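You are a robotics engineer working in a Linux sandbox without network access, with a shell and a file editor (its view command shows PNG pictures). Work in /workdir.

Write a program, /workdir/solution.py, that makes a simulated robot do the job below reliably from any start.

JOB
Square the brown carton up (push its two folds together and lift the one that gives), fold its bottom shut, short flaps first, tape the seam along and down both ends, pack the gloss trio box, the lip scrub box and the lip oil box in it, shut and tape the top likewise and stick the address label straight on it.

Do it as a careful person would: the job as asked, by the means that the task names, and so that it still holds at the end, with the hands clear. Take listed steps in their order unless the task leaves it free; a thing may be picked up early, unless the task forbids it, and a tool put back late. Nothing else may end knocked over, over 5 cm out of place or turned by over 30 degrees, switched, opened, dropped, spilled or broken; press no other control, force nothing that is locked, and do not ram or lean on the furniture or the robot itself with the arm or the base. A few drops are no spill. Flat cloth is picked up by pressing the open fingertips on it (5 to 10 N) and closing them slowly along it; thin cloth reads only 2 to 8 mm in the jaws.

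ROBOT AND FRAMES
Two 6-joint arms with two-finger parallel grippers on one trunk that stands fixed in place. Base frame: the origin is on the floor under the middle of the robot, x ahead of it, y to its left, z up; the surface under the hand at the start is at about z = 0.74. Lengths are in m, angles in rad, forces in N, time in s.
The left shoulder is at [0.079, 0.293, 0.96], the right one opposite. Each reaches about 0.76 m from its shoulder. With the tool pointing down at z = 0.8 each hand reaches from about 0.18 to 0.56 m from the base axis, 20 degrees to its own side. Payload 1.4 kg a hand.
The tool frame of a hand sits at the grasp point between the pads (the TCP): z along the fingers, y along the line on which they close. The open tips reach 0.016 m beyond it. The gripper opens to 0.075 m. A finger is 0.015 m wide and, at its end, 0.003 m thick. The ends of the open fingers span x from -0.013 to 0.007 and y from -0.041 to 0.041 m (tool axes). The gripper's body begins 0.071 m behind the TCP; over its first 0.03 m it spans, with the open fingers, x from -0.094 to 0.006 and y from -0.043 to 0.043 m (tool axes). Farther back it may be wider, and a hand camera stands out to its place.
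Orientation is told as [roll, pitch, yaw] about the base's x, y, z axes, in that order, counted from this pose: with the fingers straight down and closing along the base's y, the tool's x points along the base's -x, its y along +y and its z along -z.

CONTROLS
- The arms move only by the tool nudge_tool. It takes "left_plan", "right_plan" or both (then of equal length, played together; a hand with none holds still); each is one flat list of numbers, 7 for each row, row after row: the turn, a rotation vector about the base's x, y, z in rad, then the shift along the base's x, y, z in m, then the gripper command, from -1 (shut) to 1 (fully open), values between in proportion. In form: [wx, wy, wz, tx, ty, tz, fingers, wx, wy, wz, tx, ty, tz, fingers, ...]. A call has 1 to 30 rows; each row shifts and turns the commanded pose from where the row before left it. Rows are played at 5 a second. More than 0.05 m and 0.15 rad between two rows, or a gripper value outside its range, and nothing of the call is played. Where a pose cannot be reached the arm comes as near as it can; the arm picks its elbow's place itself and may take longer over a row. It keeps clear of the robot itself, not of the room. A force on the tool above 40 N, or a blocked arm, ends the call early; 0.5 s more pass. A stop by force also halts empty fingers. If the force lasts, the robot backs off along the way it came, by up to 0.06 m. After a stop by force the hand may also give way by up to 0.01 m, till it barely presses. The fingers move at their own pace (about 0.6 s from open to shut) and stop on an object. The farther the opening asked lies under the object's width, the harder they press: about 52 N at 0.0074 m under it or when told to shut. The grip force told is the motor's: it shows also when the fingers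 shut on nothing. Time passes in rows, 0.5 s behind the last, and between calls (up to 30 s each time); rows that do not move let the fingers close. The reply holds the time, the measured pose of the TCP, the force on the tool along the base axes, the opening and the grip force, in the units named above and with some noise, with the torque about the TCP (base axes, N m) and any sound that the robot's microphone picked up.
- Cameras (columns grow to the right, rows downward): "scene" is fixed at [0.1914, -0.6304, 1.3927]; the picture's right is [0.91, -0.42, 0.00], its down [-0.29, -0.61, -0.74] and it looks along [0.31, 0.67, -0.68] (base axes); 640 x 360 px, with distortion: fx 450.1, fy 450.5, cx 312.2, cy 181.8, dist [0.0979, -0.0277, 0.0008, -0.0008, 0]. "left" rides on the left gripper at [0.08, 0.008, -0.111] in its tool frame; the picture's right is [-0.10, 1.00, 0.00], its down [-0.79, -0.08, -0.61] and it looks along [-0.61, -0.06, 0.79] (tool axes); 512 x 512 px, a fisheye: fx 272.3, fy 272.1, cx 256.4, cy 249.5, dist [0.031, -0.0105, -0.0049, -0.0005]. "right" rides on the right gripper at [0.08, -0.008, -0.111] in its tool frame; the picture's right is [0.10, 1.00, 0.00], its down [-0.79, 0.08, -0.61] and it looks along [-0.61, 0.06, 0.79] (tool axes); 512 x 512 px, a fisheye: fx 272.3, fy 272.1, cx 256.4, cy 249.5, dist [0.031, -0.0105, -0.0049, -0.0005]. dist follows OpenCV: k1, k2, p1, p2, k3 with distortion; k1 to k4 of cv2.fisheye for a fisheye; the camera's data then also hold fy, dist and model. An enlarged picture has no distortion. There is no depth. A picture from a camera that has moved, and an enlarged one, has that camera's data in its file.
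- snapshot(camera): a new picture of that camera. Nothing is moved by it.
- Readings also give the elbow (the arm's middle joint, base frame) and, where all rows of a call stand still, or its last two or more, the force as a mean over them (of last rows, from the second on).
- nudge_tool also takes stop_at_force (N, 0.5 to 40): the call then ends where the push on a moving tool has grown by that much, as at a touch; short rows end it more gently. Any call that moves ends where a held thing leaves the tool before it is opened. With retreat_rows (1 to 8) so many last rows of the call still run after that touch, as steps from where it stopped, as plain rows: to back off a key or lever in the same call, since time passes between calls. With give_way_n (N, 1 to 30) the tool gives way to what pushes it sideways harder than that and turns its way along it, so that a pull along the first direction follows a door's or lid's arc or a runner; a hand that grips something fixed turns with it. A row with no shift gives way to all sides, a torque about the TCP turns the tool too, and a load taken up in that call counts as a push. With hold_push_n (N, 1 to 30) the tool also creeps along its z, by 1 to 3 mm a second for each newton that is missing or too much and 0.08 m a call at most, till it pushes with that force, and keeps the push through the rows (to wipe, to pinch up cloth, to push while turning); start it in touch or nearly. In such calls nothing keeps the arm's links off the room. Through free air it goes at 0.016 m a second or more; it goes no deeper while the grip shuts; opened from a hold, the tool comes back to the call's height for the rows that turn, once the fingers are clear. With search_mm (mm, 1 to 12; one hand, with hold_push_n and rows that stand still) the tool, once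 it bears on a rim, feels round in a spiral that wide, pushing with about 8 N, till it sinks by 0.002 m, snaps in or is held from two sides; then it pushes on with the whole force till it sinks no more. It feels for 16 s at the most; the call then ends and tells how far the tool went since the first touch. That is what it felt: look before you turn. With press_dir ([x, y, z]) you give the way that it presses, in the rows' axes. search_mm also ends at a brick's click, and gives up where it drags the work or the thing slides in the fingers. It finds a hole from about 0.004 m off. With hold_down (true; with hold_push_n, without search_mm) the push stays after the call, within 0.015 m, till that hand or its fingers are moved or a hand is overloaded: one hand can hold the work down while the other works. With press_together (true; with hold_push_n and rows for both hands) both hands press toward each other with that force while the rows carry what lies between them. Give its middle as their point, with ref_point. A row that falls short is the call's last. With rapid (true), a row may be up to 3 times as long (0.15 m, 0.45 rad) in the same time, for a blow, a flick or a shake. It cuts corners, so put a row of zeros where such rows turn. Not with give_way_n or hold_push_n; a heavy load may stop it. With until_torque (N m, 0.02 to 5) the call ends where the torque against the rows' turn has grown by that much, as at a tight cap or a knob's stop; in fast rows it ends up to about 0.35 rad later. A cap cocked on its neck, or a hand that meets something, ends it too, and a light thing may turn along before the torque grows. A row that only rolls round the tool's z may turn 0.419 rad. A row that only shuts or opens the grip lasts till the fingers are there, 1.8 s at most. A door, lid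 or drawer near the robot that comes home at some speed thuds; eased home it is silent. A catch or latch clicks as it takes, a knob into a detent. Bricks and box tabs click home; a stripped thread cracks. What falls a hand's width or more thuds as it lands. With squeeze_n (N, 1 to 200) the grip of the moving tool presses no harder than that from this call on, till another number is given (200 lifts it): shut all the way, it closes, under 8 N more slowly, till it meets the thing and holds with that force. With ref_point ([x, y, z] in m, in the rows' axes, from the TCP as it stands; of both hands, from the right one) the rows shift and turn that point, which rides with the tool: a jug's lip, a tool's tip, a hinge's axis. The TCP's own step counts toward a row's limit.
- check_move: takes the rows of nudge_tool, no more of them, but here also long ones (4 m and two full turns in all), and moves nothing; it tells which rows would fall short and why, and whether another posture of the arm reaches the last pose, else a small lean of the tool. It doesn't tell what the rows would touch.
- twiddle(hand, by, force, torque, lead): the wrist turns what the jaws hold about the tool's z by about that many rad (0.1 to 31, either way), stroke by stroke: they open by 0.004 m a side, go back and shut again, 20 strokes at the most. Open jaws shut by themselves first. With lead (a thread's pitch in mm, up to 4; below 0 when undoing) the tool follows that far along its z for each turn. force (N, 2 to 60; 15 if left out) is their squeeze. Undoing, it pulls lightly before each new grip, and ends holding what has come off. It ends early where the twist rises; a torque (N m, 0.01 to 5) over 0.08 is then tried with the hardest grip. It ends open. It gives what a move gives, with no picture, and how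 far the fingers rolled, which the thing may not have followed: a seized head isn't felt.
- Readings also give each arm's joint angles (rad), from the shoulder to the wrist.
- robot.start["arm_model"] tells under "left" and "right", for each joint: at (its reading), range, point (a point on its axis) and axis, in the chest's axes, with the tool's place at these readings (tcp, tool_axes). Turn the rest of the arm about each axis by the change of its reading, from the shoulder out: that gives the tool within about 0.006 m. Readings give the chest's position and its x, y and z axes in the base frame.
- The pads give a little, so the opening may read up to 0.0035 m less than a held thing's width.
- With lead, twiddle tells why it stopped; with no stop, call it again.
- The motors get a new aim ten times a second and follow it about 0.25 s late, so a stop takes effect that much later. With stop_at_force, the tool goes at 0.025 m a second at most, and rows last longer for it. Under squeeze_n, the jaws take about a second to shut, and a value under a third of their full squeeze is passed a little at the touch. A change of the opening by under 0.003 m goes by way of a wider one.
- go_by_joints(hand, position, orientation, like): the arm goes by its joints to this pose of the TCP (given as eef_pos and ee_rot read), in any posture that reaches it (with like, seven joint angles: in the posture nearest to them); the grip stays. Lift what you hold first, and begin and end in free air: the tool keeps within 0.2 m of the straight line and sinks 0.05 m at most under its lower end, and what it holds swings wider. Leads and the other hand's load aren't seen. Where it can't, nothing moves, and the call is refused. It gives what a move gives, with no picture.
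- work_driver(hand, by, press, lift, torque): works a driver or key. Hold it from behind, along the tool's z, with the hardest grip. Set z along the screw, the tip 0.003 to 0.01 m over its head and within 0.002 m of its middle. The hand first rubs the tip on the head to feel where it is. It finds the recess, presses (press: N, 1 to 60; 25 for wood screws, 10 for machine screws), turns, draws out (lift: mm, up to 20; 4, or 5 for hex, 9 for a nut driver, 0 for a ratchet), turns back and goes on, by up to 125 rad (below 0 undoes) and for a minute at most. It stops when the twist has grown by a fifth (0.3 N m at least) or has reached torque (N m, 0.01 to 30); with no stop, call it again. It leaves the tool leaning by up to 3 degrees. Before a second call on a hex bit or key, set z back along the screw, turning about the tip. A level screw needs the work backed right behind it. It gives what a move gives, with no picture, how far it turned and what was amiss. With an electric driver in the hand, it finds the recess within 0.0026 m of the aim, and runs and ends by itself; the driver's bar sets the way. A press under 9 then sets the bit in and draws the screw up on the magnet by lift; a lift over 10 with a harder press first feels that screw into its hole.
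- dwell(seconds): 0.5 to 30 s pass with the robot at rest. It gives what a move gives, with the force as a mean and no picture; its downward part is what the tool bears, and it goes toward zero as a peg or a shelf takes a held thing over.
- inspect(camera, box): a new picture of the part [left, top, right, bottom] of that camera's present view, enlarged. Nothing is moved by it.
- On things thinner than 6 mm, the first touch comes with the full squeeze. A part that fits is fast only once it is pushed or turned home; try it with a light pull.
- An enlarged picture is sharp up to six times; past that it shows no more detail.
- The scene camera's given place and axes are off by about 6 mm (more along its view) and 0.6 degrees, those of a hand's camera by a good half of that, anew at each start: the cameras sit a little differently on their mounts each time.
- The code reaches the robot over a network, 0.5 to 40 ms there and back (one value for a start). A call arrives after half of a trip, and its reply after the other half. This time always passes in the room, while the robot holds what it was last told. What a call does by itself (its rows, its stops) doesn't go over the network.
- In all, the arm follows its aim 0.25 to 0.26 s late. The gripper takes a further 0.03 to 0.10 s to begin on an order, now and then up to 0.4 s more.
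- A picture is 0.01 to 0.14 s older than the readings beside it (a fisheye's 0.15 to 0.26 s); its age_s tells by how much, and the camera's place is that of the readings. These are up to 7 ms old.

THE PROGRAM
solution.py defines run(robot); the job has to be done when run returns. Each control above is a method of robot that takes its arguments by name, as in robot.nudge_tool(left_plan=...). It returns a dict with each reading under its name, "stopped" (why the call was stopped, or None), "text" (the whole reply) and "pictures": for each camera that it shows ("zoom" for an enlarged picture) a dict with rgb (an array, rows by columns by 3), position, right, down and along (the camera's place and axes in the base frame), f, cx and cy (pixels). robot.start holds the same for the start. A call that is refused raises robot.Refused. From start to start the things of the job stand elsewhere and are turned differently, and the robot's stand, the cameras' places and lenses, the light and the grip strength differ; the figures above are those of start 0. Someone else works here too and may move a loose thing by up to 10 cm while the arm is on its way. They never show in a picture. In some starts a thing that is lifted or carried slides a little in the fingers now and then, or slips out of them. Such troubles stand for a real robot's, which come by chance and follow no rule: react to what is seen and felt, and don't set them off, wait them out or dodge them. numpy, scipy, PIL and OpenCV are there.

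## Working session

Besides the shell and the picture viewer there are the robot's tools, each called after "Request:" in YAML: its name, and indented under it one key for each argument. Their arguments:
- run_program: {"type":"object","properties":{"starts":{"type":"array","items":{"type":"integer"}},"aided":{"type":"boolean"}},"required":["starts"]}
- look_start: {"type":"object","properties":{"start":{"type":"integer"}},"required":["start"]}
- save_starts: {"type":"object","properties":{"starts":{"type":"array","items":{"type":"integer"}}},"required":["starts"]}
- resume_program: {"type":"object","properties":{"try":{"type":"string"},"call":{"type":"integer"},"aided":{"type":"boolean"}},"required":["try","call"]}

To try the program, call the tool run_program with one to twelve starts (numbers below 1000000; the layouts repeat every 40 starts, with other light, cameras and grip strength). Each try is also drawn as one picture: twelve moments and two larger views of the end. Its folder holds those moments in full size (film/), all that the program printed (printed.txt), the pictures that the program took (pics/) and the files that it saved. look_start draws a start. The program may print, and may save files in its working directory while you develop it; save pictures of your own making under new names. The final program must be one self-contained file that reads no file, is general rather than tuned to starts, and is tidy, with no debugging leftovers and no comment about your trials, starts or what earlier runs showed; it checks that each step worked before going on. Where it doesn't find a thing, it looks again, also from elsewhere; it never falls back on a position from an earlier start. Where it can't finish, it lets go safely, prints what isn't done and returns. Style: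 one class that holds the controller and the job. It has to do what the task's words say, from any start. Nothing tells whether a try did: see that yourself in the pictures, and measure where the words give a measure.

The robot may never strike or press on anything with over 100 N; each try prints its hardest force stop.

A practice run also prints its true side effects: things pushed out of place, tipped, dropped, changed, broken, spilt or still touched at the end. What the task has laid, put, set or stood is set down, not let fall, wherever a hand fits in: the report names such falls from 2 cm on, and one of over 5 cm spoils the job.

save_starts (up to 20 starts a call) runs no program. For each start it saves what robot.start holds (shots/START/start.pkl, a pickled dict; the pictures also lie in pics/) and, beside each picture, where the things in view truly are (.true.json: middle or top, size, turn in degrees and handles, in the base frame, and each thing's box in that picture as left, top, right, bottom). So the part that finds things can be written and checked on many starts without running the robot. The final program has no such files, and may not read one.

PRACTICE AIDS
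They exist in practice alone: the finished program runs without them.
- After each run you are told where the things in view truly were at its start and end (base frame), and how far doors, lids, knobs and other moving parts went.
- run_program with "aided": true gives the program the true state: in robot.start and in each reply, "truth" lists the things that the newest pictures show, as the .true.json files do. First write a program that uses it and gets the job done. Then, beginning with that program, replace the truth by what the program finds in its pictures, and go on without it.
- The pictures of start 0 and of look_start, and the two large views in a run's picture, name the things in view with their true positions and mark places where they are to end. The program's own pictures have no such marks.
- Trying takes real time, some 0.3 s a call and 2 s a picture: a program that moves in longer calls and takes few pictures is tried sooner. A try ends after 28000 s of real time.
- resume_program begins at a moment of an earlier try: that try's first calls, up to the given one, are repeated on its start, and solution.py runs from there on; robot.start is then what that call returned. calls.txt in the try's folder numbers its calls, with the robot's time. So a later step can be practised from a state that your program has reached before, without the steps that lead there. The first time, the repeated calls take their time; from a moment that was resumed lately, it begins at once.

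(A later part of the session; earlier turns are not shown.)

```bash
cd /workdir; sed -n 525,851p src/e_job.py
```

```text
        if self.carton.flaps[0, 2:].min() < 38:
            raise Trouble('the long flaps spring back too far')

    # ------------------------------------------------------------ taping

    def shift_gun(self, *goals):
        """Carries the gun to a goal, else to where it can be taken either way round; out of reach, it is drawn nearer."""
        gun, root, grasps = self.room['tape gun'], ARMS['right'].root, gun_grasps(1) + gun_grasps(-1)
        azimuth = yaw_of(gun.c - root) - 6
        R = yawed(azimuth + 78)
        wish = root + heading(azimuth) * min(length((gun.c - root)[:2]), .41) + R[:, 0] * .045
        spot = self.free_spot(wish, np.c_[GUN_BALLS[:, :3] @ R.T, GUN_BALLS[:, 3] + .03], .07, ('tape gun',))
        for goal in (*goals, Box(at_height(spot, gun.c[2]), R, gun.half)):
            if self.ease_of('right', 'tape gun', grasps, goal) > 0:
                self.pick('right', 'tape gun', grasps, goal)
                return self.put('right', goal)
        self.rake('right', 'tape gun')

    def take_gun(self):
        """Takes the gun as it is held for taping, first moving it on the table if that grasp is out of reach."""
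        for tries in range(6):
            self.locate('tape gun', 'right')
            if self.ease_of('right', 'tape gun', gun_grasps(-1)) > (.1 if tries else .3):
                return self.pick('right', 'tape gun', gun_grasps(-1))
            self.shift_gun()
        raise Trouble('the tape gun does not come within reach')

    def put_gun_back(self):
        for _ in range(7):
            if apart(self.locate('tape gun', 'right'), self.gun_home) < .03:
                return self.rest('right')
            self.shift_gun(self.gun_home)
        raise Trouble('the tape gun does not come back to its place')

    def gun_way(self, along, over, pitch, force=None):
        """The roller that far along the seam from its middle and over the carton's top, the gun's nose pitched down."""
        ahead, grasp = -self.carton.R[:, 0], self.held['right'].grasp
        nose, up = -mix(ahead, EZ, pitch), mix(EZ, -ahead, pitch)
        return tip(self.carton.c + ahead * along + EZ * (TOP + over), np.c_[nose, up, np.cross(nose, up)] @ grasp.R, -1,
                   force, (ROLLER - grasp.p) @ grasp.R)

    def beside_gun(self, options, way_of, places):
        """The option for the left hand that leaves most room for the gun at these places."""
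        return self.choose_pair({'left': options, 'right': [None]}, lambda h, option: [
            way_of(option) if h == 'left' else self.gun_way(*place) for place in places], ('carton',))['left']

    def hold_long_flaps(self):
        """Presses both long flaps shut with the open left hand, near the seam's far end."""
        u, f, _ = self.carton.R.T
        p = self.carton.c + EZ * TOP - u * .06
        R = self.beside_gun([frame_zy(mix(-EZ, u, lean), f * k) for lean in (40, 35, 45, 30) for k in (1, -1)],
                            lambda R: tip(p + EZ * .004, R, .3), [(-.07, .012, 76), (-.025, .012, 80)])
        self.arrive('left', tip(p + EZ * .075, R, 1))
        hold = tip(p + EZ * .004, R, .3, -EZ * 16)
        self.move({'left': [tip(p + EZ * .045, R, 1), tip(p + EZ * .025, R, .6, -EZ * 10), hold]}, .03)
        if self.lag('left')[2] < -.014:
            raise Trouble('the long flaps do not go down')
        self.set_flaps('long', 90)
        return hold

    def hold_beside_seam(self):
        """Takes the left hand off the seam's far end and sets it beside the part that is taped."""
        u, f, _ = self.carton.R.T
        self.move({'left': [shifted(self.wanted('left'), shift) for shift in (-u * .01, EZ * .03 - u * .045)]}, .05)
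        p = self.carton.c + EZ * TOP + f * .06 + u * .03
        R = self.beside_gun(fan(u * .5 - f * .5 - EZ, f), lambda R: poke(p, R, -EZ),
                            [(-.025, .012, 80), (.03, .012, 62), (.07, .012, 47), (.113, .012, 40), (.125, -.05, 50)])
        self.arrive('left', poke(p + EZ * .03, R, -EZ))
        hold = poke(p, R, -EZ, -EZ * 14)
        self.move({'left': [poke(p, R, -EZ), hold]}, .04)
        return hold

    def roll_on(self, hold, along, over, pitch, push=None, pull=0):
        """One step with the gun, pushing against the carton and pulling on the tape; tells where the roller has got to."""
        ahead = -self.carton.R[:, 0]
        force = np.zeros(3) + pull + (0 if push is None else push)
        way = self.gun_way(along, over, pitch, force)
        self.move({'right': way, 'left': hold._replace(force=hold.force - ahead * max(force @ ahead, force @ ahead / 2))}, .04, .3)
        self.check_hold('right')
        lag = self.lag('right', way.at)
        if length(lag) > .045:
            raise Trouble('the tape gun is held up')
        self.trim('right', [] if push is None else [unit(push)], way.at)
        return along - lag @ ahead, over - lag[2]

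    def lay_tape(self):
        """Rolls the tape up one end, along the seam and down the other end, and cuts it."""
        ahead, hold = -self.carton.R[:, 0], self.hold_long_flaps()
        for along in (-.165, -.15, -.138):
            self.roll_on(hold, along, -.05, 72)
        wall = self.roll_on(hold, -.1255, -.052, 72, ahead * 7)[0]
        wall = self.roll_on(hold, wall, -.054, 72, ahead * 9)[0]
        for over, push in ((-.044, 9), (-.034, 9), (-.024, 8), (-.013, 7), (-.003, 4)):
            self.roll_on(hold, wall, over, 72, ahead * push, EZ * 1.2)
        for past in (.021, .025, .03):
            self.roll_on(hold, wall, .01, 72, ahead, EZ * 2)
            self.roll_on(hold, wall + .004, .02, 72, None, EZ + ahead * .5)
            self.roll_on(hold, wall + past - .004, .018, 72, None, ahead)
            if self.roll_on(hold, wall + past, .012, 72, -EZ * 5, ahead * 1.5)[1] > 0:
                break
            self.roll_on(hold, wall, -.003, 72, ahead * 2, EZ * 1.2)
        else:
            raise Trouble('the roller does not get over the edge of the carton')
        for along, pitch in ((-.097, 74), (-.083, 75), (-.065, 77), (-.045, 79), (-.025, 80)):
            self.roll_on(hold, along + wall + .1255, .012, pitch, -EZ * 7, ahead * 1.5)
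        hold = self.hold_beside_seam()
        for along, pitch in ((0, 72), (.028, 63), (.05, 54), (.07, 47), (.09, 42)):
            along, top = self.roll_on(hold, along + wall + .1255, .012, pitch, -EZ * 7, ahead * 1.5)
        for aim in np.arange(along + .006, wall + .265, .006):
            along, over = self.roll_on(hold, aim, top, 40, -EZ * np.interp(aim - wall, (.235, .26), (5, 7)), ahead * 1.5)
            if over < top - .009:
                break
        self.heard, least = '', along - .015
        for depth, push in ((.024, 5), (.036, 6), (.048, 7), (.058, 7), (.066, 7)):
            along, over = self.roll_on(hold, max(along, least), min(top - depth, over), 40, -ahead * push, -EZ)
        for pitch in (48, 56, 64, 72):
            if 'snap' not in self.heard:
                along, over = self.roll_on(hold, along, top - .065, pitch, -ahead * 3, -EZ)
        if 'snap' not in self.heard:
            raise Trouble('the tape is not cut')
        self.bias['right'] = np.zeros(6)
        self.move({'right': self.gun_way(along + .022, top - .062, 48)}, .06)
        self.move({'left': [self.wanted('left'), shifted(self.wanted('left'), EZ * .04)]})
        self.set_flaps('short', 90)
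        self.rest('left')
        self.move({'right': [self.gun_way(along + .035, top - .045, 48), self.gun_way(along + .035, .05, 55)]}, .08)

    def tape(self):
        """Tapes the upper end, once more if the tape has gaps, and lays the gun down."""
        for tries in range(3):
            if self.carton.flaps[0, 2:].min() > 72:
                if self.is_taped():
                    break
                if self.passes > 1:
                    print('Not done: the tape has gaps.')
                    break
            self.rest('left')
            self.take_gun()
            self.go('right', self.gun_way(-.18, -.03, 72), .6)
            self.see_gun_in_hand()
            self.move({'right': self.gun_way(-.175, -.042, 72)}, .04)
            self.settle('right')
            self.passes += 1
            self.lay_tape()
            self.put('right', self.held['right'].origin)
            self.see_carton([self.carton._replace(flaps=vec(STAGES[-2], self.carton.flaps[1]))], flaps=(.1, .1, 6, 6))
        else:
            raise Trouble('the tape does not hold')
        self.set_flaps('long', 90)
        if not tries:
            self.put_gun_back()
        self.passes = 0

    # ------------------------------------------------------------ packing and labelling

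    def stow(self, name, grasp, off=None):
        """Lays the box that is held in the carton, or takes up one that lies `off` beside its place there and sets it right.

        The hand passes the flaps' rim with its broad palm first, then with its camera.
        """
        (c, R, _, _), across = self.carton, STOWAGE[name][0]
        lean_axis, rim = np.cross(unit(at_height(c - ARMS['left'].root, 0)), EZ), c[2] + .05 + FLAP

        def path(option):
            last = on(stowed(self.carton, name, option[1]), grasp, .02)
            return [Way(at_height(last.p + last.R[:, 0] * ahead - R[:, 1] * across * inward, max(rim + height, last.p[2])),
                        turn(lean_axis * option[0] * share * DEG) @ last.R, grasp.grip)
                    for height, ahead, inward, share in ((.055, .01, .5, 1), (-.02, .02, .5, .5), (-.075, .02, .5, 0),
                                                         (-.088, -.008, .3, 0), (-.125, -.008, 0, 0))]

        option = self.choose('left', list(product((0, 10, 20, 30), symmetries(name))), path, ('carton', name))
        ways, goal = path(option), stowed(self.carton, name, option[1])
        self.arrive('left', ways[0], .6)
        self.check_hold('left')
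        try:
            self.move({'left': ways[1:3]}, .08)
            if self.lag('left')[2] < -.014:
                raise Trouble('the hand meets the rim of the carton')
            self.trim('left')
            self.move({'left': ways[3:]}, .06)
            if self.lag('left')[2] < -.014:
                raise Trouble(f'the {name} meets something on its way down')
            if off is not None:
                box = goal._replace(c=goal.c + off)
                for lift, speed in ((.022, .06), (-.002, .03)):
                    self.trim('left')
                    self.move({'left': on(box, grasp, lift)}, speed)
                self.jaws('left', -1)
                self.hold('left', name, box, grasp)
            self.set_down('left', goal)
        finally:
            ways = [way._replace(grip=None) for way in (*ways, on(goal, grasp, .02))]
            self.move({'left': [way for way in ways[:0:-1] if way.p[2] > self.pose('left').p[2]] + ways[:1]})

    def pack(self, name):
        """Lays a box in the carton; the one on top has to lie in the middle, so that the short flaps can pass it."""
        if length(self.room[name].c - self.carton.c) > .15 or self.see_packed(name) is None:
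            self.place_carton('packing')
            self.rest('right')
            self.fetch(name)
            self.stow(name, self.held['left'].grasp)
        for tries in range(3):
            self.see_carton()
            if (off := self.see_packed(name)) is None:
                raise Trouble(f'the {name} is not seen in the carton')
            if tries == 2 or abs(off @ self.carton.R[:, 0] + .001) < .005:
                break
            self.rest('right')
            self.stow(name, grasps_on(name, (0,))[0]._replace(grip=opening(2 * THINGS[name].half[1] + .015)), off)
        del self.room[name]

    def label(self):
        """Takes the label off its feeder by the free end, lays it on the carton's top and presses it down."""
        self.rest('right')
        feeder = self.locate('label feeder', 'left')

        def pinch(R, back, lift=0, grip=0):
            return tip(feeder.c + feeder.R @ (LABEL.c - EY * (.043 + back)) + EZ * lift, feeder.R @ R, grip)

        def lay(R, angle, lift=0):
            edge = place.c + place.R[:, 0] * .057
            return tip(edge + mix(-place.R[:, 0], EZ, angle) * .1 + EZ * lift, place.R @ yawed(-90) @ R, -1)

        place = Box(self.carton.c + self.carton.R @ vec(0, .032, TOP), self.carton.R, THINGS['label'].half)
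        R = self.choose('left', [frame_zy(mix(EY, -EZ, pitch), EZ * k) for pitch in (27, 22, 33) for k in (1, -1)],
                        lambda R: [pinch(R, .04), pinch(R, 0), pinch(R, 0, .09), lay(R, 42, .05), lay(R, 5)],
                        ('label feeder', 'carton upper'))
        self.go('left', pinch(R, .045))
        self.move({'left': pinch(R, .03)}, .04)
        self.settle('left')
        self.move({'left': [pinch(R, 0), pinch(R, -.002, .007, -.5)]}, .03)
        self.jaws('left', -1)
        self.move({'left': [pinch(R, -back, lift, -1) for back, lift in ((.003, .02), (.01, .05), (.02, .09), (0, .15))]}, .04)
        self.move({'left': lay(R, 42, .06)}, .08, .4)
        self.settle('left')
        for angle, lift in ((42, .015), (36, 0), (20, 0), (5, 0)):
            self.move({'left': lay(R, angle, lift)}, .03)
            self.trim('left', [] if lift else [EZ])
        u, f, _ = place.R.T
        Q = self.choose('right', fan(f * .5 - u * .3 - EZ, f), lambda Q: [
            poke(place.c + u * along + EZ * lift, Q, -EZ) for along, lift in ((.01, .04), (.01, 0), (.04, 0))], ('carton upper',))

        def dab(along, across):
            p = place.c + u * along + f * across
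            return [poke(p + EZ * .02, Q, -EZ), poke(p, Q, -EZ), poke(p, Q, -EZ, -EZ * 6)]

        self.arrive('right', shifted(dab(.01, 0)[0], EZ * .02))
        self.move({'right': dab(.01, 0)}, .04)
        self.jaws('left', -.7)
        self.move({'left': [shifted(self.wanted('left'), shift) for shift in (-u * .03, EZ * .04 - u * .06)]}, .03)
        self.rest('left')
        last = dab(.01, 0)
        for spot in ((.042, .02), (.042, -.02), (-.012, -.02), (-.012, .02), (-.043, .02), (-.043, -.02)):
            self.move({'right': last[1::-1] + dab(*spot)}, .06, rest=2)
            last = dab(*spot)
        self.move({'right': last[1::-1] + [shifted(last[0], EZ * .03)]})
        self.check_label(place)

    def check_label(self, place):
        self.room['label'] = place
        for h in ('right', 'left', 'right'):
            off = self.recognize('label', [self.look(h, corners(place), (0, 40), ['label'])])
            if off is not None and abs(wrap(yaw_of(self.room['label'].R[:, 0] @ place.R), 180)) < 5:
                return
        if off is None:
            raise Trouble('the label is not seen on the carton')
        print('Not done: the label does not lie straight.')

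    # ------------------------------------------------------------ the job

    def steps(self):
        def shut(end):
            return [(f"fold the {end}'s short flaps", self.fold_short_flaps), (f"fold the {end}'s long flaps", self.fold_long_flaps),
                    (f'tape the {end}', self.tape)]

        return [('find the things', self.survey), ('make room', self.make_room), ('square the carton up', self.square),
                ('stand the carton bottom up', self.stand_up), *shut('bottom'),
                ('turn the carton over', self.turn_over),
                *[(f'pack the {name}', lambda name=name: self.pack(name)) for name in BOXES], *shut('top'),
                ('put the tape gun back', self.put_gun_back), ('stick the label on', self.label)]

    def withdraw(self):
        """Backs the hands off, puts back what they hold and brings them to rest."""
        for h in HANDS:
            with suppress(Trouble):
                self.check_hold(h)
            self.stay(h, -1 if self.held[h] else opening(self.width(h) + .012))
            p, R = self.pose(h)[:2]
            with suppress(Trouble):
                self.jaws(h, self.target[h].grip)
                if self.clearance(h, self.target[h].q, ignore=('arm',)) < .02:
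                    self.move({h: Way(p + EZ * .04 - R[:, 2] * .03, R)}, .06)
        for h in sorted(HANDS, key=lambda h: bool(self.held[h])):
            for _ in range(3):
                with suppress(Trouble):
                    self.check_hold(h)
                    if self.held[h]:
                        self.put(h, self.held[h].origin)
                    self.rest(h)
                    break

    def attempt(self, name, step):
        for _ in range(7):
            try:
                step()
                return True
            except (Trouble, ValueError, self.robot.Refused) as trouble:
                print(f'Trying to {name}: {trouble}.')
            self.withdraw()
            if any(self.held.values()):
                break
            if self.carton:
                with suppress(Trouble):
                    self.see_carton([self.carton._replace(flaps=vec(stage, self.carton.flaps[1])) for stage in STAGES], 6, 12)
        return False

    def work(self):
        steps = self.steps()
        while steps and self.attempt(*steps[0]):
            steps.pop(0)
        self.withdraw()
        if steps:
            print('Not done:', '; '.join(name for name, _ in steps))


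def run(robot):
    Packer(robot).work()
```

```bash
cd /workdir; cat src/c_move.py
```

```text
class Packer:
    """The controller and the job."""

    def __init__(self, robot):
        self.robot, self.reading = robot, robot.start
        self.rng = np.random.default_rng(0)
        self.error = {h: np.zeros(18) for h in HANDS}
        self.arm = dict(ARMS)
        self.wood = {h: np.zeros(3) for h in HANDS}
        self.bias = {h: np.zeros(6) for h in HANDS}
        self.held = {h: None for h in HANDS}
        self.sent = {h: self.read_pose(h) for h in HANDS}
        self.target, self.mount = {}, {}
        for h in HANDS:
            self.stay(h, opening(self.width(h)))
        self.room = dict(FIXTURES)
        self.table_top = self.carton = self.gun_home = self.zone = None
        self.spots, self.heard, self.passes = {}, '', 0

    # ------------------------------------------------------------ moving

    def read_pose(self, h):
        R = Rotation.from_euler('xyz', self.reading[h + '_ee_rot']).as_matrix() * vec(-1, 1, -1)
        return np.array(self.reading[h + '_eef_pos']), R

    def joints(self, h):
        return inverse(ARMS[h], *self.read_pose(h))[0] + self.error[h][:6]

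    def pose(self, h):
        return Way(*forward(self.arm[h], self.joints(h))[:2])

    def wanted(self, h):
        return Way(*forward(self.arm[h], self.target[h].q)[:2])

    def lag(self, h, at=TIP):
        """How far the tool's point `at` has still to go to where it is wanted."""
        wanted, pose = self.wanted(h), self.pose(h)
        return wanted.p + wanted.R @ at - pose.p - pose.R @ at

    def width(self, h):
        return self.reading[h + '_grip_width']

    def stay(self, h, grip):
        """Makes the posture in which the arm stands its target."""
        self.target[h] = Target(self.joints(h), np.zeros(6), np.zeros(6), grip)
        self.bias[h] = np.zeros(6)

    def wait(self, seconds):
        self.reading = self.robot.dwell(seconds=seconds)

    def command_for(self, h, target):
        """The pose to send so that the soft joints come to rest at the target and exert its wrench."""
        J, held, sag = jacobian(self.arm[h], target.q), self.held[h], 0
        if held:
            arm = forward(self.arm[h], target.q)[1] @ held.balls[:, :3].mean(0)
            sag = held.weight * np.r_[EZ, np.cross(arm, EZ)] @ J / STIFFNESS
            sag = sag * min(.045 / length(J[:3] @ sag), 1)
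        friction = FRICTION * vec(1, 1 + 1.05 * max(np.sin(target.q[1]), -.3), 1, 1, 1, 1)
        extra = self.bias[h] + friction * target.side + target.wrench @ J / STIFFNESS + sag
        if held:
            extra = extra * min((.063 + .003 * length(target.wrench[:2])) / length(J[:3] @ extra), 1)
        q = target.q - self.error[h][:6] + extra
        return forward(ARMS[h], np.clip(q, LIMITS[:, 0] + .005, LIMITS[:, 1] - .005))[:2]

    def trim(self, h, free=(), at=TIP):
        """Makes up for what the joints trail by, but not for a trail of the point `at` along the directions `free`."""
        target = self.target[h]
        error = target.q - self.joints(h)
        if len(free):
            J = jacobian(self.arm[h], target.q)
            N = np.array(free) @ (J[:3] + np.cross(J[3:].T, self.wanted(h).R @ at).T)
            error = error - (N / STIFFNESS).T @ np.linalg.solve((N / STIFFNESS) @ N.T, N @ error)
        most = vec(4, 4, 4, 12, 12, 12) * DEG
        self.bias[h] = np.clip(self.bias[h] + .7 * error, -most, most)
        self.target[h] = target._replace(side=np.clip(target.side + error / (.4 * DEG), -1, 1))

    def settle(self, *hands):
        """Trims the arms till they stand where they are wanted."""
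        for _ in range(4):
            off = [h for h in hands if length(self.lag(h)) > .004]
            for h in off:
                self.trim(h)
            if off:
                self.play([{h: self.target[h] for h in off}] * 2)

    @staticmethod
    def next_target(before, q, wrench, grip):
        return Target(q, np.clip(before.side + (q - before.q) / (.15 * DEG), -1, 1), wrench, grip)

    def rows_for(self, targets):
        """Up to a call's rows for the targets: each hand's numbers, the poses that they command, and the target's index."""
        rows, sent = [], {h: self.sent[h] for h in targets[0]}
        for i, target in enumerate(targets[:30]):
            step = {}
            for h in sent:
                p, R = self.command_for(h, target[h])
                step[h] = np.r_[turn_of(R @ sent[h][1].T), p - sent[h][0]]
            n = int(max(max(length(x[:3]) / .149, length(x[3:]) / .0495) for x in step.values())) + 1
            if len(rows) + n > 30:
                break
            for _ in range(n):
                sent = {h: (sent[h][0] + x[3:] / n, turn(x[:3] / n) @ sent[h][1]) for h, x in step.items()}
                rows.append(({h: [*map(float, x / n), float(target[h].grip)] for h, x in step.items()}, sent, i))
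        return rows

    def play(self, targets):
        """Sends a list of joint targets, one for each moving hand in each row.

        It goes on past a few rows that fall short, where an arm counts as blocked although it stands where it is wanted,
        and where the fingers only lose touch with a flap.
        """
        patience = 8
        while targets:
            rows = self.rows_for(targets)
            self.reading = self.robot.nudge_tool(**{h + '_plan': [x for row in rows for x in row[0][h]] for h in targets[0]})
            self.heard += ''.join(re.findall('heard: .*', self.reading['text']))
            stop = self.reading['stopped'] or ''
            short = dict(re.findall(r'(left|right) hand out of reach.*?row (\d+)', self.reading['text']))
            lost_touch = re.findall(r'row (\d+).*left the tool', stop) * all(load is None for load in self.held.values())
            _, sent, i = rows[min(*map(int, [*short.values(), *lost_touch]), len(rows), 30) - 1]
            self.sent.update(sent)
            self.target.update(targets[i])
            if stop:
                self.sent = {h: self.read_pose(h) for h in HANDS}
                stands = 'blocked' in stop and all(length(self.lag(h)) < (.05 if self.held[h] else .02) for h in sent)
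                if patience < 3 or not (stands or lost_touch):
                    for h in HANDS:
                        self.stay(h, self.target[h].grip)
                    raise Trouble(f'a move was stopped ({stop})')
                i, patience = i - (patience > 5), patience - 3
            for h in short:
                self.bias[h] = np.zeros(6)
                self.reconcile(h, 1)
            targets, patience = targets[i + 1:], patience - len(short)
            if patience < 0:
                raise Trouble('an arm cannot follow its way')

    def move(self, paths, speed=.1, spin=.6, rest=1):
        """Moves the hands together along straight lines through their waypoints."""
        paths = {h: path if isinstance(path, list) else [path] for h, path in paths.items()}
        now, targets, count = {h: self.target[h] for h in paths}, [], max(map(len, paths.values()))
        for i in range(count):
            stretches, rows = {}, 1
            for h, path in paths.items():
                way, (p0, R0) = path[min(i, len(path) - 1)], forward(self.arm[h], now[h].q)[:2]
                p, R = p0 if way.p is None else way.p, R0 if way.R is None else way.R
                force = np.zeros(3) if way.force is None else way.force
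                start, rotation = p0 + R0 @ way.at, turn_of(R @ R0.T)
                shift, change = p + R @ way.at - start, np.r_[force, np.cross(R @ way.at, force)] - now[h].wrench
                stretches[h] = way, start, shift, R0, rotation, now[h], change
                rows = max(rows, 5 * length(shift) / speed, 5 * length(rotation) / spin, length(change[:3]) / 4)
            for t in pace(rows, i == count - 1):
                for h, (way, start, shift, R0, rotation, first, change) in stretches.items():
                    R = turn(rotation * t) @ R0
                    q, margin = inverse(self.arm[h], start + shift * t - R @ way.at, R)
                    if margin < -4 * DEG:
                        raise Trouble(f'the {h} arm cannot reach a place on its way')
                    grip = first.grip if way.grip is None else way.grip
                    now[h] = self.next_target(now[h], q, first.wrench + change * t, grip)
                targets.append(dict(now))
        self.play(targets + targets[-1:] * rest)

    def jaws(self, h, grip):
        self.play([{h: self.target[h]._replace(grip=grip)}] * 5)

    def balls(self, h, q=None, grip=None):
        target = self.target[h]
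        return arm_balls(self.arm[h], target.q if q is None else q, target.grip if grip is None else grip,
                         self.held[h] and self.held[h].balls)

    def clearance(self, h, q, grip=None, ignore=(), touching=False):
        """Least distance of the arm in the postures q from the room and the other arm."""
        centres, radii = self.balls(h, q, grip)
        if touching:
            radii[FINGER_ENDS] = -1
        joints, t = forward(self.arm[h], q)[2], np.linspace(0, 1, 5)[:, None]
        boxes = [box for name, box in self.room.items() if not name.startswith(ignore)]
        gaps = [(box_gap(box, centres) - radii).min(-1) for box in boxes]
        gaps.append(ball_gap((centres[..., :-11, :], radii[:-11]), (joints[..., 1:2, :] * (1 - t) + joints[..., 2:3, :] * t, t[:, 0] * 0 + .052)))
        gaps.append(dot(joints[..., 4, :] - self.arm[h].root, heading(q[..., :1] / DEG)) - .08)
        if 'arm' not in ignore:
            gaps.append(ball_gap((centres, radii), self.balls(OTHER[h])) - .01)
        return np.min(gaps, 0)

    def postures(self, h, paths):
        return inverse(self.arm[h], np.array([[way.p for way in path] for path in paths]),
                       np.array([[way.R for way in path] for path in paths]))

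    def rate(self, h, paths, ignore=(), room=.015):
        """For each path: 1 where it keeps well off the joints' limits and the room, below 0 where it does not."""
        q, margin = self.postures(h, paths)
        score = np.minimum(margin.min(1) / (20 * DEG), 1)
        score[np.abs(np.diff(q, axis=1)).max((1, 2), initial=0) > 2.2] = -1
        some = score > 0
        if some.any():
            gap = self.clearance(h, q[some], paths[0][0].grip, ignore, True).min(1)
            score[some] = np.minimum(score[some], gap / room)
        return score

    def best_of(self, h, options, path_of, ignore=(), room=.015):
        """The best rating of an option's path, earlier options being preferred, and that option."""
        score = self.rate(h, [path_of(option) for option in options], ignore, room) - np.linspace(0, .3, len(options))
        return score.max(), options[score.argmax()]

    def choose(self, h, options, path_of, ignore=(), room=.015):
        score, option = self.best_of(h, options, path_of, ignore, room)
        if score < -.45:
            raise Trouble(f'the {h} hand finds no room for its work')
        return option

    def rate_pair(self, options, path_of, ignore=(), room=.015):
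        """The best rating of two paths that the hands follow together, and each hand's option for it."""
        kept, scores, balls = [], [], []
        for h in HANDS:
            paths = [path_of(h, option) for option in options[h]]
            score = self.rate(h, paths, ignore + ('arm',), room) - np.linspace(0, .3, len(paths))
            best = np.argsort(-score)[:30]
            kept.append([options[h][i] for i in best])
            scores.append(score[best])
            balls.append(self.balls(h, self.postures(h, [paths[i] for i in best])[0], paths[0][0].grip))
        gaps = np.array([ball_gap((centres, balls[0][1]), balls[1]).min(-1) for centres in balls[0][0]])
        worst = np.minimum(np.minimum.outer(*scores), gaps / .025)
        i, j = np.unravel_index(np.argmax(worst + .1 * np.add.outer(*scores)), worst.shape)
        return worst[i, j], {'left': kept[0][i], 'right': kept[1][j]}

    def choose_pair(self, options, path_of, ignore=(), room=.015):
        score, chosen = self.rate_pair(options, path_of, ignore, room)
        if score < -.4:
            raise Trouble('the two hands find no room for their work')
        return chosen

    def route(self, h, goal, grip):
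        """The postures by which the arm gets to the goal and keeps off everything; a load is carried low."""
        start, t = self.target[h].q, np.linspace(0, 1, 16)[:, None]
        ends = self.clearance(h, np.array([start, goal]), grip)

        def cost(*via):
            legs = list(zip((start, *via), (*via, goal)))
            q = np.concatenate([a + (b - a) * t for a, b in legs])
            p = forward(self.arm[h], q)[0]
            need = np.minimum(ends[0] + .3 * length(p - p[0]), ends[1] + .3 * length(p - p[-1])) - .003
            lack = (np.minimum(need, .03) - self.clearance(h, q, grip)).max()
            return max(lack, 0), sum(np.abs(b - a).max() for a, b in legs) + (5 * p[:, 2].max() if self.held[h] else 0)

        best, best_via = cost(), []
        for i in range(600):
            if best[0] == 0 and (i == 0 or i > (200 if self.held[h] else 50)):
                break
            if len(best_via) and i % 2:
                around, spread = best_via, .3
            else:
                shares = vec(.5) if i % 4 else vec(.1, .9)
                around, spread = start + (goal - start) * shares[:, None] + vec(0, -.15, -.1, 0, 0, 0), 1
            via = around + spread * vec(.3, .35, .35, .35, .3, .15) * self.rng.normal(size=around.shape)
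            via = np.clip(via, LIMITS[:, 0] + .25, LIMITS[:, 1] - .25)
            tried = cost(*via)
            if tried < best:
                best, best_via = tried, via
        if best[0] > .015:
            raise Trouble(f'the {h} arm finds no free way')
        return [*best_via, goal]

    def go(self, h, way, spin=.9):
        """Takes the hand through free air to the waypoint."""
        goal, margin = inverse(self.arm[h], way.p, way.R)
        if margin < -2 * DEG:
            raise Trouble(f'the {h} arm cannot reach its place')
        now, targets = self.target[h], []
        grip = now.grip if way.grip is None or self.held[h] else way.grip
        self.bias[h] = np.zeros(6)
        for q in self.route(h, goal, max(grip, now.grip)):
            q0 = now.q
            rows = max(5 * (np.abs(q - q0) * vec(1, 1, 1, .8, .8, .7)).max() / spin,
                       length(forward(self.arm[h], q)[0] - forward(self.arm[h], q0)[0]) / (.06 * spin), 1)
            for t in pace(rows, q is goal):
                now = self.next_target(now, q0 + (q - q0) * t, np.zeros(6), grip)
                targets.append({h: now})
        self.play(targets + targets[-1:])
        self.reconcile(h, .1 if self.held[h] else .2)

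    def reconcile(self, h, share):
        """Draws the record of the commanded pose, which rows only add to, toward the pose that the arm bears out."""
        (p, R), (p0, R0) = self.command_for(h, self.target[h]._replace(q=self.joints(h))), self.sent[h]
        self.sent[h] = p0 + share * (p - p0), turn(share * turn_of(R @ R0.T)) @ R0

    def meet(self, ways):
        """Takes the hands to their waypoints one after the other; the second makes way for the first if need be."""
        first, way = next(iter(ways.items()))
        if ball_gap(self.balls(first, inverse(self.arm[first], way.p, way.R)[0]), self.balls(OTHER[first])) < .03:
            self.rest(OTHER[first])
        for h, way in ways.items():
            self.go(h, way)
        self.settle(*ways)

    def arrive(self, h, way, spin=.9):
        self.go(h, way, spin)
        self.settle(h)
```

```bash
cd /workdir; cat t67.py; python3 t67.py $(ls -d runs/063_* | xargs -n1 basename) 2>&1 | cut -c1-220 | tail -50
```

```text
import re,sys,numpy as np
for step in ('6','13'):
  A=[]
  for run in sys.argv[1:]:
    on=False; rows=[]; heard=''
    for l in open(f'runs/{run}/moves.txt'):
        if l.startswith('STEP'): on=l.split()[1]==step
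        m=on and re.search(r'roller aim (\S+) at (\S+) side (\S+) \| true gun c (\S+) handle (\S+) carton (\S+) (\S+)',l)
        if m:
            aim=eval(m[1]); c,h,k,rot=[np.array(eval(m[i]),float) for i in (4,5,6,7)]; d=complex(*(h-c)[[0,2]])
            r=d/complex(-93,16.5); r/=abs(r); p=complex(c[0],c[2])+r*complex(141,50)
            rows.append((p.real,p.imag-53.5,c[1]+(c[1]-h[1])*1.3,k[1]-np.radians(rot[2])*p.real,float(m[3]),'rip' in heard))
            if 'snap' in heard: break
        heard=l
    if len(rows)<25: continue
    R=np.array(rows); ph=[(R[:,0]<-140),(R[:,0]>-135)&(R[:,0]<-120)&(R[:,1]<-25),(R[:,0]<-90)&(R[:,1]>-25),(abs(R[:,0]+50)<40),(abs(R[:,0]-50)<58),(R[:,0]>118)&(R[:,1]>-30),(R[:,0]>118)&(R[:,1]<=-30)]
    a=[[R[p,j].mean() for p in ph] for j in (2,3,4)]; A.append(a)
    print(run[9:],step,'roller',*[f'{x:3.0f}' for x in a[0]],'| seam',*[f'{x:3.0f}' for x in a[1]],'| lag',*[f'{x:3.0f}' for x in a[2]],'| rips',*[f'{z:.0f}' for x,z,_,_,_,r in R if r and x<-120],';',*[f'{z:.0f}' for x,z,_,_,_,r in R if r and x>118])
  print('mean',np.nanmean(A,0).round(0).tolist())
403 6 roller   7   9  13  11  11  10  15 | seam  -5  -8  -8  -9  -8  -8 -14 | lag   0   1  -1   2   1   5   4 | rips -30 -27 4 ; -22 -43 -32
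429 6 roller   1   1   7   8   6   6  17 | seam  -4  -6  -6  -6  -5  -7 -15 | lag   0   1  -0  -1   1   6   0 | rips -22 ; -23
430 6 roller  -1  -5   4   4   1   3  15 | seam   0  -1  -2  -3  -4  -7 -17 | lag  -0   2  -1   0   2   3  -0 | rips -21 -11 ; -22 -23
431 6 roller   4   6  12  11   8   7  19 | seam  -5  -9 -10 -10  -7  -9 -17 | lag   0   2  -0   2   2   7  -1 | rips -34 -12 ; -21 -23
433 6 roller   3  -0   8   7   7   6  21 | seam  -3  -6  -6  -7  -7 -11 -22 | lag   0   2  -2   2   2   6  -1 | rips -20 ; -22
434 6 roller   5   0   9   9   8   7  20 | seam  -3  -5  -6  -7  -8 -13 -23 | lag   0   2  -1   0   1   8   2 | rips -19 ; -22
435 6 roller   3   4  10   7   8  12  17 | seam  -1  -5  -6  -6  -5  -7 -12 | lag  -0   2  -0   4   3   2   1 | rips -28 -9 ; -16 -23
436 6 roller   3   1   9  10   9   8  18 | seam  -1  -4  -4  -4  -4  -8 -17 | lag   0   2  -2  -2  -1   5   2 | rips -25 -16 ; -22
437 6 roller   5   3   9   8  10  12  26 | seam  -5  -6  -6  -6  -7 -12 -23 | lag   1   2  -1   2   3   6   0 | rips -20 -9 ; -18 -22
438 6 roller   3   2  11   9  13   8  23 | seam  -2  -5  -5  -6  -6  -8 -26 | lag   1   1  -2  -0  -1  10  11 | rips -13 ; -29
439 6 roller   4   2  11  12   9   9  21 | seam  -5  -7  -8  -9  -7 -12 -27 | lag   0   3  -2   0   0   8   4 | rips -20 -15 ; -22
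mean [[3.0, 2.0, 9.0, 9.0, 8.0, 8.0, 19.0], [-3.0, -6.0, -6.0, -7.0, -6.0, -9.0, -19.0], [0.0, 2.0, -1.0, 1.0, 1.0, 6.0, 2.0]]
403 13 roller   5   3   7   3   5   5   9 | seam  -1  -2  -2  -2  -2  -3  -7 | lag  -0   2  -2   4   4   6   2 | rips -38 -9 ; -22 -25 -50 -57
429 13 roller   1   4   1  -3   1   2   9 | seam  -2  -2  -2  -2  -2  -2  -5 | lag   2  -4   2   7   4   6   0 | rips -44 -39 -18 ; -22 -46 -54
430 13 roller  -1  -1   2  -7  -4  -5   3 | seam   2   2   2   2   2   2   2 | lag   1  -1  -2   8   6   7  -2 | rips -44 -37 -17 -36 -18 ; -19 -47 -55
431 13 roller   2   3   3   1   4   8  12 | seam  -1  -2  -2  -3  -5  -6  -6 | lag   0  -2   0   5   4   3  -2 | rips -49 -36 -19 ; -21 -44 -56
433 13 roller   4   2   4  -2  -0   2   7 | seam  -1  -1  -1  -1  -1  -2  -5 | lag   0   1  -0   6   5   3   0 | rips -38 -19 ; -18 -22 -44 -55
434 13 roller   1   2   3   0   1  -1   7 | seam  -2  -2  -2  -2  -2  -2  -2 | lag   2  -2   0   5   4   6  -2 | rips -50 -35 -18 ; -23 -44 -54
435 13 roller   5   2   7  -1   2   5   9 | seam   0   0   0   0   0   0   0 | lag   0   1  -0   7   5   2  -1 | rips -33 -16 ; -12 -39 -49 -54
436 13 roller   2   2   5   5   5   3  12 | seam  -4  -4  -4  -4  -4  -4  -6 | lag   0  -1   0   1   2   7  -1 | rips -43 -32 -10 ; -24 -47 -58
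437 13 roller   3   4   4  -3   2   4  11 | seam   1  -1  -1  -2  -4  -5  -5 | lag   1  -2   0   8   7   5  -2 | rips -44 -28 -11 4 ; -19 -23 -46 -54
438 13 roller   2   1   3  -1   3   7  11 | seam   0   0   0   0   0   0 -11 | lag   0  -1   1   6   4   3   9 | rips -47 -35 -9 ; -22 -44 -53
439 13 roller  -2   1   2   0   2   2   9 | seam   2   0  -1  -0  -1  -1  -2 | lag   0  -1  -0   4   3   6  -2 | rips -49 -32 -19 ; -20 -46 -55
mean [[2.0, 2.0, 4.0, -1.0, 2.0, 3.0, 9.0], [-1.0, -1.0, -1.0, -1.0, -2.0, -2.0, -4.0], [1.0, -1.0, -0.0, 6.0, 4.0, 5.0, -0.0]]
```

```bash
cd /workdir; cat src/z_dev.py
```

```text
# ================================================================ development shim (not in the final program)
import builtins, pickle, sys, os, glob, time, traceback
np.set_printoptions(precision=4, suppress=True, linewidth=200)
LOG = None
def log(*a):
    builtins.print(*a, file=LOG, flush=True)
def I(x): return ','.join(str(int(round(v))) if np.isfinite(v) else 'nan' for v in np.ravel(x))
def plain(x):
    if isinstance(x, tuple) and hasattr(x, '_fields'): return {'__nt': type(x).__name__, 'v': [plain(v) for v in x]}
    if isinstance(x, dict): return {k: plain(v) for k, v in x.items()}
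    if isinstance(x, (list, tuple)): return type(x)(plain(v) for v in x)
    return x
def unplain(x):
    if isinstance(x, dict) and '__nt' in x: return globals()[x['__nt']](*[unplain(v) for v in x['v']])
    if isinstance(x, dict): return {k: unplain(v) for k, v in x.items()}
    if isinstance(x, (list, tuple)): return type(x)(unplain(v) for v in x)
    return x
def caller(n=1):
    f = sys._getframe(2); names = []
    while f and len(names) < n:
        if f.f_code.co_name not in ('play', 'move', 'go', 'snap', 'view_of', 'attempt', '<lambda>', '<listcomp>', 'look', 'glance', 'jaws', 'choose', 'choose_pair'): names.append(f'{f.f_code.co_name}:{f.f_lineno}')
        f = f.f_back
    return '<'.join(names)
def flat_true(T):
    a = []; b = []
    for k, p in (('', (0, 0)), (' left wall', (-.03, 0)), (' back wall', (.16, 0)), (' right wall', (.19, 0)), (' back top flap', (.16, .0905)), (' back bottom flap', (.16, -.0905)), (' front top flap', (0, .0905)), (' front bottom flap', (0, -.0905)), (' left top flap', (-.03, .087)), (' left bottom flap', (-.03, -.087)), (' right top flap', (.19, .087)), (' right bottom flap', (.19, -.087))):
        if 'brown carton' + k in T: a.append(complex(*p)); b.append(complex(*T['brown carton' + k]['centre'][:2]))
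    if len(a) < 3: return None
    a = np.array(a); b = np.array(b); r = ((b - b.mean()) * np.conj(a - a.mean())).sum(); r /= abs(r); c = b.mean() - r * (a.mean() - .08)
    return Box(vec(c.real, c.imag, TABLE + .007), yawed(np.angle(r) / DEG), THINGS['flat carton'].half)
SIDES = ('right', 'left', 'front', 'back')
def tube_true(T, old):
    """the true carton in its own frame (z toward the top); angles that are not listed stay as in old"""
    flaps = old.flaps.copy() if old else np.zeros((2, 4)); skew = old.skew if old else 0
    for e, end in enumerate(('top', 'bottom')):
        for i, side in enumerate(SIDES):
            if f'brown carton {side} {end} flap' in T: flaps[e, i] = T[f'brown carton {side} {end} flap']['now']
    for side, k in (('left', 1), ('right', 1), ('back', -1)):
        if f'brown carton {side} wall' in T: skew = k * (T[f'brown carton {side} wall']['now'] - 90)
    P = panels(Carton(0 * EZ, np.eye(3), skew, flaps)); a = []; b = []
    for i, side in enumerate(SIDES):
        kind = 'short' if i < 2 else 'long'
        for mine, name in ((f'carton wall {i}', f'brown carton {side} wall' if side != 'front' else 'brown carton'), (f'carton upper {kind} flap {i}', f'brown carton {side} top flap'), (f'carton lower {kind} flap {i}', f'brown carton {side} bottom flap')):
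            if name in T: a.append(P[mine].c); b.append(T[name]['centre'])
    if len(a) < 4: return None
    a = np.array(a); b = np.array(b); R = Rotation.align_vectors(b - b.mean(0), a - a.mean(0))[0].as_matrix()
    return Carton(b.mean(0) - R @ a.mean(0), R, skew, flaps)
def like(t, mine):
    """the true carton, with its axes named as in mine"""
    c, R, skew, flaps = t
    if R[:, 2] @ mine.R[:, 2] < 0: R, skew, flaps = R * vec(1, -1, -1), -skew, flaps[::-1, [0, 1, 3, 2]]
    if R[:, 0] @ mine.R[:, 0] < 0: R, flaps = R * vec(-1, -1, 1), flaps[:, [1, 0, 3, 2]]
    return Carton(c, R, skew, flaps)
class Spy:
    def __init__(s, robot): s.r, s.n, s.truth, s.start, s.Refused = robot, 0, {}, robot.start, robot.Refused; s.take(robot.start)
    def take(s, reply):
        s.fresh = {t['name']: t for t in reply.get('truth') or []}; s.truth.update(s.fresh)
        return reply
    def __getattr__(s, name):
        def call(**k):
            s.n += 1
            r = s.take(getattr(s.r, name)(**k))
            if r.get('stopped'): log('stopped', s.n, caller(4).split('<', 1)[-1], r['stopped'][:70])
            for m in re.findall('(left|right) hand out of reach.*?: (row.*)', r['text']): log('SHORT', s.n, caller(4).split('<', 1)[-1], *m)
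            return r
        return call
class Dev(Packer):
    USE_TRUTH = False
    def __init__(s, robot):
        super().__init__(Spy(robot)); s.pics = 0; s.frame = (0 * EZ, np.eye(3)); s.true_tube = None; s.first = 0; s.last_step = 99; s.seen = {}; s.sups = []
    def view_of(s, h):
        v = super().view_of(h); s.pics += 1; name = f'{s.pics:03d}_{h[0]}'; s.seen.update(s.robot.fresh)
        cv2.imwrite(name + '.png', s.reading['pictures'][h]['rgb'][:, :, ::-1])
        pickle.dump(plain(dict(view=v._replace(image=None), blind=np.packbits(np.isnan(v.image[..., 0])), truth=s.robot.truth, fresh=s.robot.fresh, state=s.state(), where=caller(3))), open(name + '.pkl', 'wb'))
        return v
    def state(s): return {k: v for k, v in s.__dict__.items() if k not in ('robot', 'reading', 'rng', 'seen', 'first', 'last_step')}
    def mine(s, x): return x._replace(c=s.frame[0] + s.frame[1] @ x.c, R=s.frame[1] @ x.R)
    def true_box(s, name, T):
        if name == 'flat carton': b = flat_true(T); return b and s.mine(b)
        t = T.get(name.replace('tape', 'red tape'))
        if name == 'label feeder':
            t = T.get('address label')
            return t and s.mine(Box(vec(*t['centre']) - yawed(t['yaw']) @ LABEL.c, yawed(t['yaw']), THINGS[name].half))
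        return t and s.mine(Box(vec(*t['centre']), yawed(t['yaw']), THINGS[name].half))
    def miss(s, name, T):
        t, b = s.true_box(name, T), s.room[name]
        if not t: return '?'
        return f"{I((b.c - t.c)[:2] * 1e3)} {wrap(yaw_of(b.R[:, 0]) - yaw_of(t.R[:, 0]), 90 if 'scrub' in name else 180 if 'box' in name else 360):.1f}"
    def calibrate(s, views, anew):
        miss = super().calibrate(views, anew); t = flat_true(s.robot.truth); b = s.room['flat carton']
        if t: R = b.R @ t.R.T; s.frame = (b.c - R @ t.c, R); log('cal', len(views), I(miss), 'frame', I((b.c - t.c) * 1e3), round(yaw_of(R[:, 0]), 1))
        return miss
    def seek(s, name, views, guess, within, turns=None):
        r = super().seek(name, views, guess, within, turns); s.score = r[1]; return r
    def fit(s, *a, **k):
        r = super().fit(*a, **k); s.support = np.nanmean(r.support); return r
    def find(s, name, views):
        try: super().find(name, views)
        except Trouble:
            t = s.true_box(name, s.robot.truth); log('NOT FOUND', name)
            if not (t and s.USE_TRUTH): raise
            s.room[name] = t
        log('find', name, round(s.score, 2), s.miss(name, s.robot.truth), 'at', I(s.room[name].c[:2] * 1e3), I(yaw_of(s.room[name].R[:, 0])))
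    def recognize(s, name, views):
        r = super().recognize(name, views); T = s.seen; s.seen = {}
        log(f'  #{s.pics} recognize', name, f'{s.score:.2f} {s.support:.2f} moved', r and round(r * 1e3), 'err', s.miss(name, T), 'at', I(s.room[name].c[:2] * 1e3), I(yaw_of(s.room[name].R[:, 0])), caller())
        return r
    def look(s, h, *a, **k):
        if sys._getframe(2).f_code.co_name != 'x' and h == 'left': s.seen = {}
        return super().look(h, *a, **k)
    def fit_carton(s, *a):
        r = super().fit_carton(*a); s.sups.append(r[0]); return r
    def see_packed(s, name):
        r = super().see_packed(name); t = tube_true(s.robot.fresh, s.true_tube); T = s.robot.truth
        if t: t = like(t, s.carton._replace(R=s.frame[1].T @ s.carton.R))
        log(f'  #{s.pics} packed', r is not None and I(r @ s.carton.R * 1e3), *[f"{n.split()[1]} {I((vec(*T[n]['centre']) - t.c) @ t.R * 1e3)} {wrap(T[n]['yaw'] - yaw_of(t.R[:, 0]), 90):.0f}" for n in BOXES if t and n in s.robot.fresh])
        return r
    def show(s, c): return f"{I(c.c * 1e3)} u{I(c.R[:, 0] * 100)} skew {c.skew:.0f} flaps {I(c.flaps[0])}/{I(c.flaps[1])}"
    def see_carton(s, *a, **k):
        guess = s.carton; s.seen = {}; s.sups = []; r = super().see_carton(*a, **k); s.support = max(s.sups); t = tube_true(s.seen, s.true_tube); c = s.carton
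        if t:
            s.true_tube = t; t = like(s.mine(t), c); rot = turn_of(c.R @ t.R.T) / DEG
            log(f'  #{s.pics} carton true', s.show(t), f'| guess off {I((guess.c - t.c) * 1e3)} {I(turn_of(guess.R @ t.R.T) / DEG)} | fit {s.support:.2f}/{len(s.sups)} err', I((c.c - t.c) * 1e3), I(rot), f'{c.skew - t.skew:.0f}', I(c.flaps[0] - t.flaps[0]), caller())
            if s.USE_TRUTH and (length(c.c - t.c) > .012 or length(rot) > 5 or abs(c.skew - t.skew) > 6 or np.abs(c.flaps[0] - t.flaps[0]).max() > 15):
                s.set_carton(t._replace(R=turn(-rot * DEG * vec(-1, -1, 0)) @ t.R if length(rot[:2]) < 5 else t.R)); log('     (truth used)')
        else: log(f'  #{s.pics} carton fit', s.show(c), f'{s.support:.2f}', caller())
        return r
    def play(s, targets):
        try: super().play(targets)
        except Trouble:
            log('STOP', caller(2), s.reading['time_s'], s.reading['stopped']); log({h: [I(t[h].q / DEG) for t in targets[::4]] for h in targets[0]}, {h: I(s.joints(h) / DEG) for h in HANDS}); raise
        ang = ' '.join(''.join(w[0] for w in k.split()[2:]) + f"={t['now']:.0f}" for k, t in s.robot.fresh.items() if 'now' in t and abs(t['now']) > 3)
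        builtins.print(s.robot.n, f"t{s.reading['time_s']:.0f}", caller(2), *[f"{h[0]}:{I(s.pose(h).p * 1e3)} lag{I(s.lag(h) * 1e3)} F{I(s.reading[h + '_force'])} off{length(s.sent[h][0] - s.read_pose(h)[0]) * 1e3:.0f}/{length(turn_of(s.sent[h][1] @ s.read_pose(h)[1].T)) / DEG:.0f} w{s.width(h) * 1e3:.0f} q{I(s.joints(h) / DEG)}" for h in targets[0]], ang, *re.findall('heard: .*', s.reading['text']), file=MOVES, flush=True)
    def roll_on(s, hold, along, over, pitch, *a):
        r = super().roll_on(hold, along, over, pitch, *a); at = s.gun_way(0, 0, 0).at
        builtins.print('     roller aim', I((along * 1e3, over * 1e3, pitch)), 'at', I(vec(*r) * 1e3), 'side', I(s.lag('right', at) @ s.carton.R[:, 1] * 1e3), s.true_roller(), file=MOVES, flush=True)
        return r
    def true_roller(s):
        T = s.robot.fresh; g = T.get('red tape gun'); t = tube_true(T, s.true_tube)
        if not (g and t and g.get('handles')): return ''
        t = like(t, s.carton._replace(R=s.frame[1].T @ s.carton.R)); hd = g['handles'][0]; hd = hd['at'] if isinstance(hd, dict) and 'at' in hd else hd
        try: a = (vec(*g['centre']) - t.c) @ t.R * (-1, 1, 1); b = (vec(*hd) - t.c) @ t.R * (-1, 1, 1)
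        except Exception: return str(g)
        d = a - b; ang = np.arctan2(d[2], d[0]) - np.arctan2(-.017, -.0915) - np.pi
        return f"| true gun c {I(a * 1e3)} handle {I(b * 1e3)} carton {I((s.mine(t).c - s.carton.c) @ s.carton.R * 1e3)} {I(turn_of(s.mine(t).R @ s.carton.R.T) / DEG)}"
    def bare_seam(s):
        r = super().bare_seam(); log(f'  #{s.pics} seam', ''.join('.' if x else '#' for x in r)); return r
    def steps(s): return super().steps()[s.first:s.last_step + 1]
    def mark(s, i, name):
        pickle.dump(plain(dict(state=s.state(), truth=s.robot.truth, n=s.robot.n)), open(f'step{i}.pkl', 'wb'))
        for f in (LOG, MOVES): builtins.print(f"STEP {i} {name} call {s.robot.n} t{s.reading['time_s']:.0f} real {time.time() - T0:.0f}", file=f, flush=True)
    def attempt(s, name, step):
        i = [x[0] for x in Packer.steps(s)].index(name); s.mark(i, name)
        def logged():
            try: step()
            except Exception as t: log('TROUBLE', type(t).__name__[:1], t, [f'{x.name}:{x.lineno}' for x in traceback.extract_tb(t.__traceback__)[1:]]); raise
        r = super().attempt(name, logged)
        if r and i == s.last_step: s.mark(i + 1, 'next')
        return r
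def run(robot):
    global LOG, MOVES, T0
    LOG = open('log.txt', 'w'); MOVES = open('moves.txt', 'w'); T0 = time.time()
    s = Dev(robot); s.last_step = LAST
    if RESUME:
        d = unplain(pickle.load(open(f'/workdir/runs/{RESUME[0]}/step{RESUME[1]}.pkl', 'rb'))); s.__dict__.update(d['state']); s.first = RESUME[1]; s.robot.n = d.get('n', 316); s.robot.truth = {**d['truth'], **s.robot.truth}
    try: s.work()
    except Exception: log(traceback.format_exc()); raise
    finally: log(f"END call {s.robot.n} t{s.reading['time_s']:.0f} real {time.time() - T0:.0f}")
```

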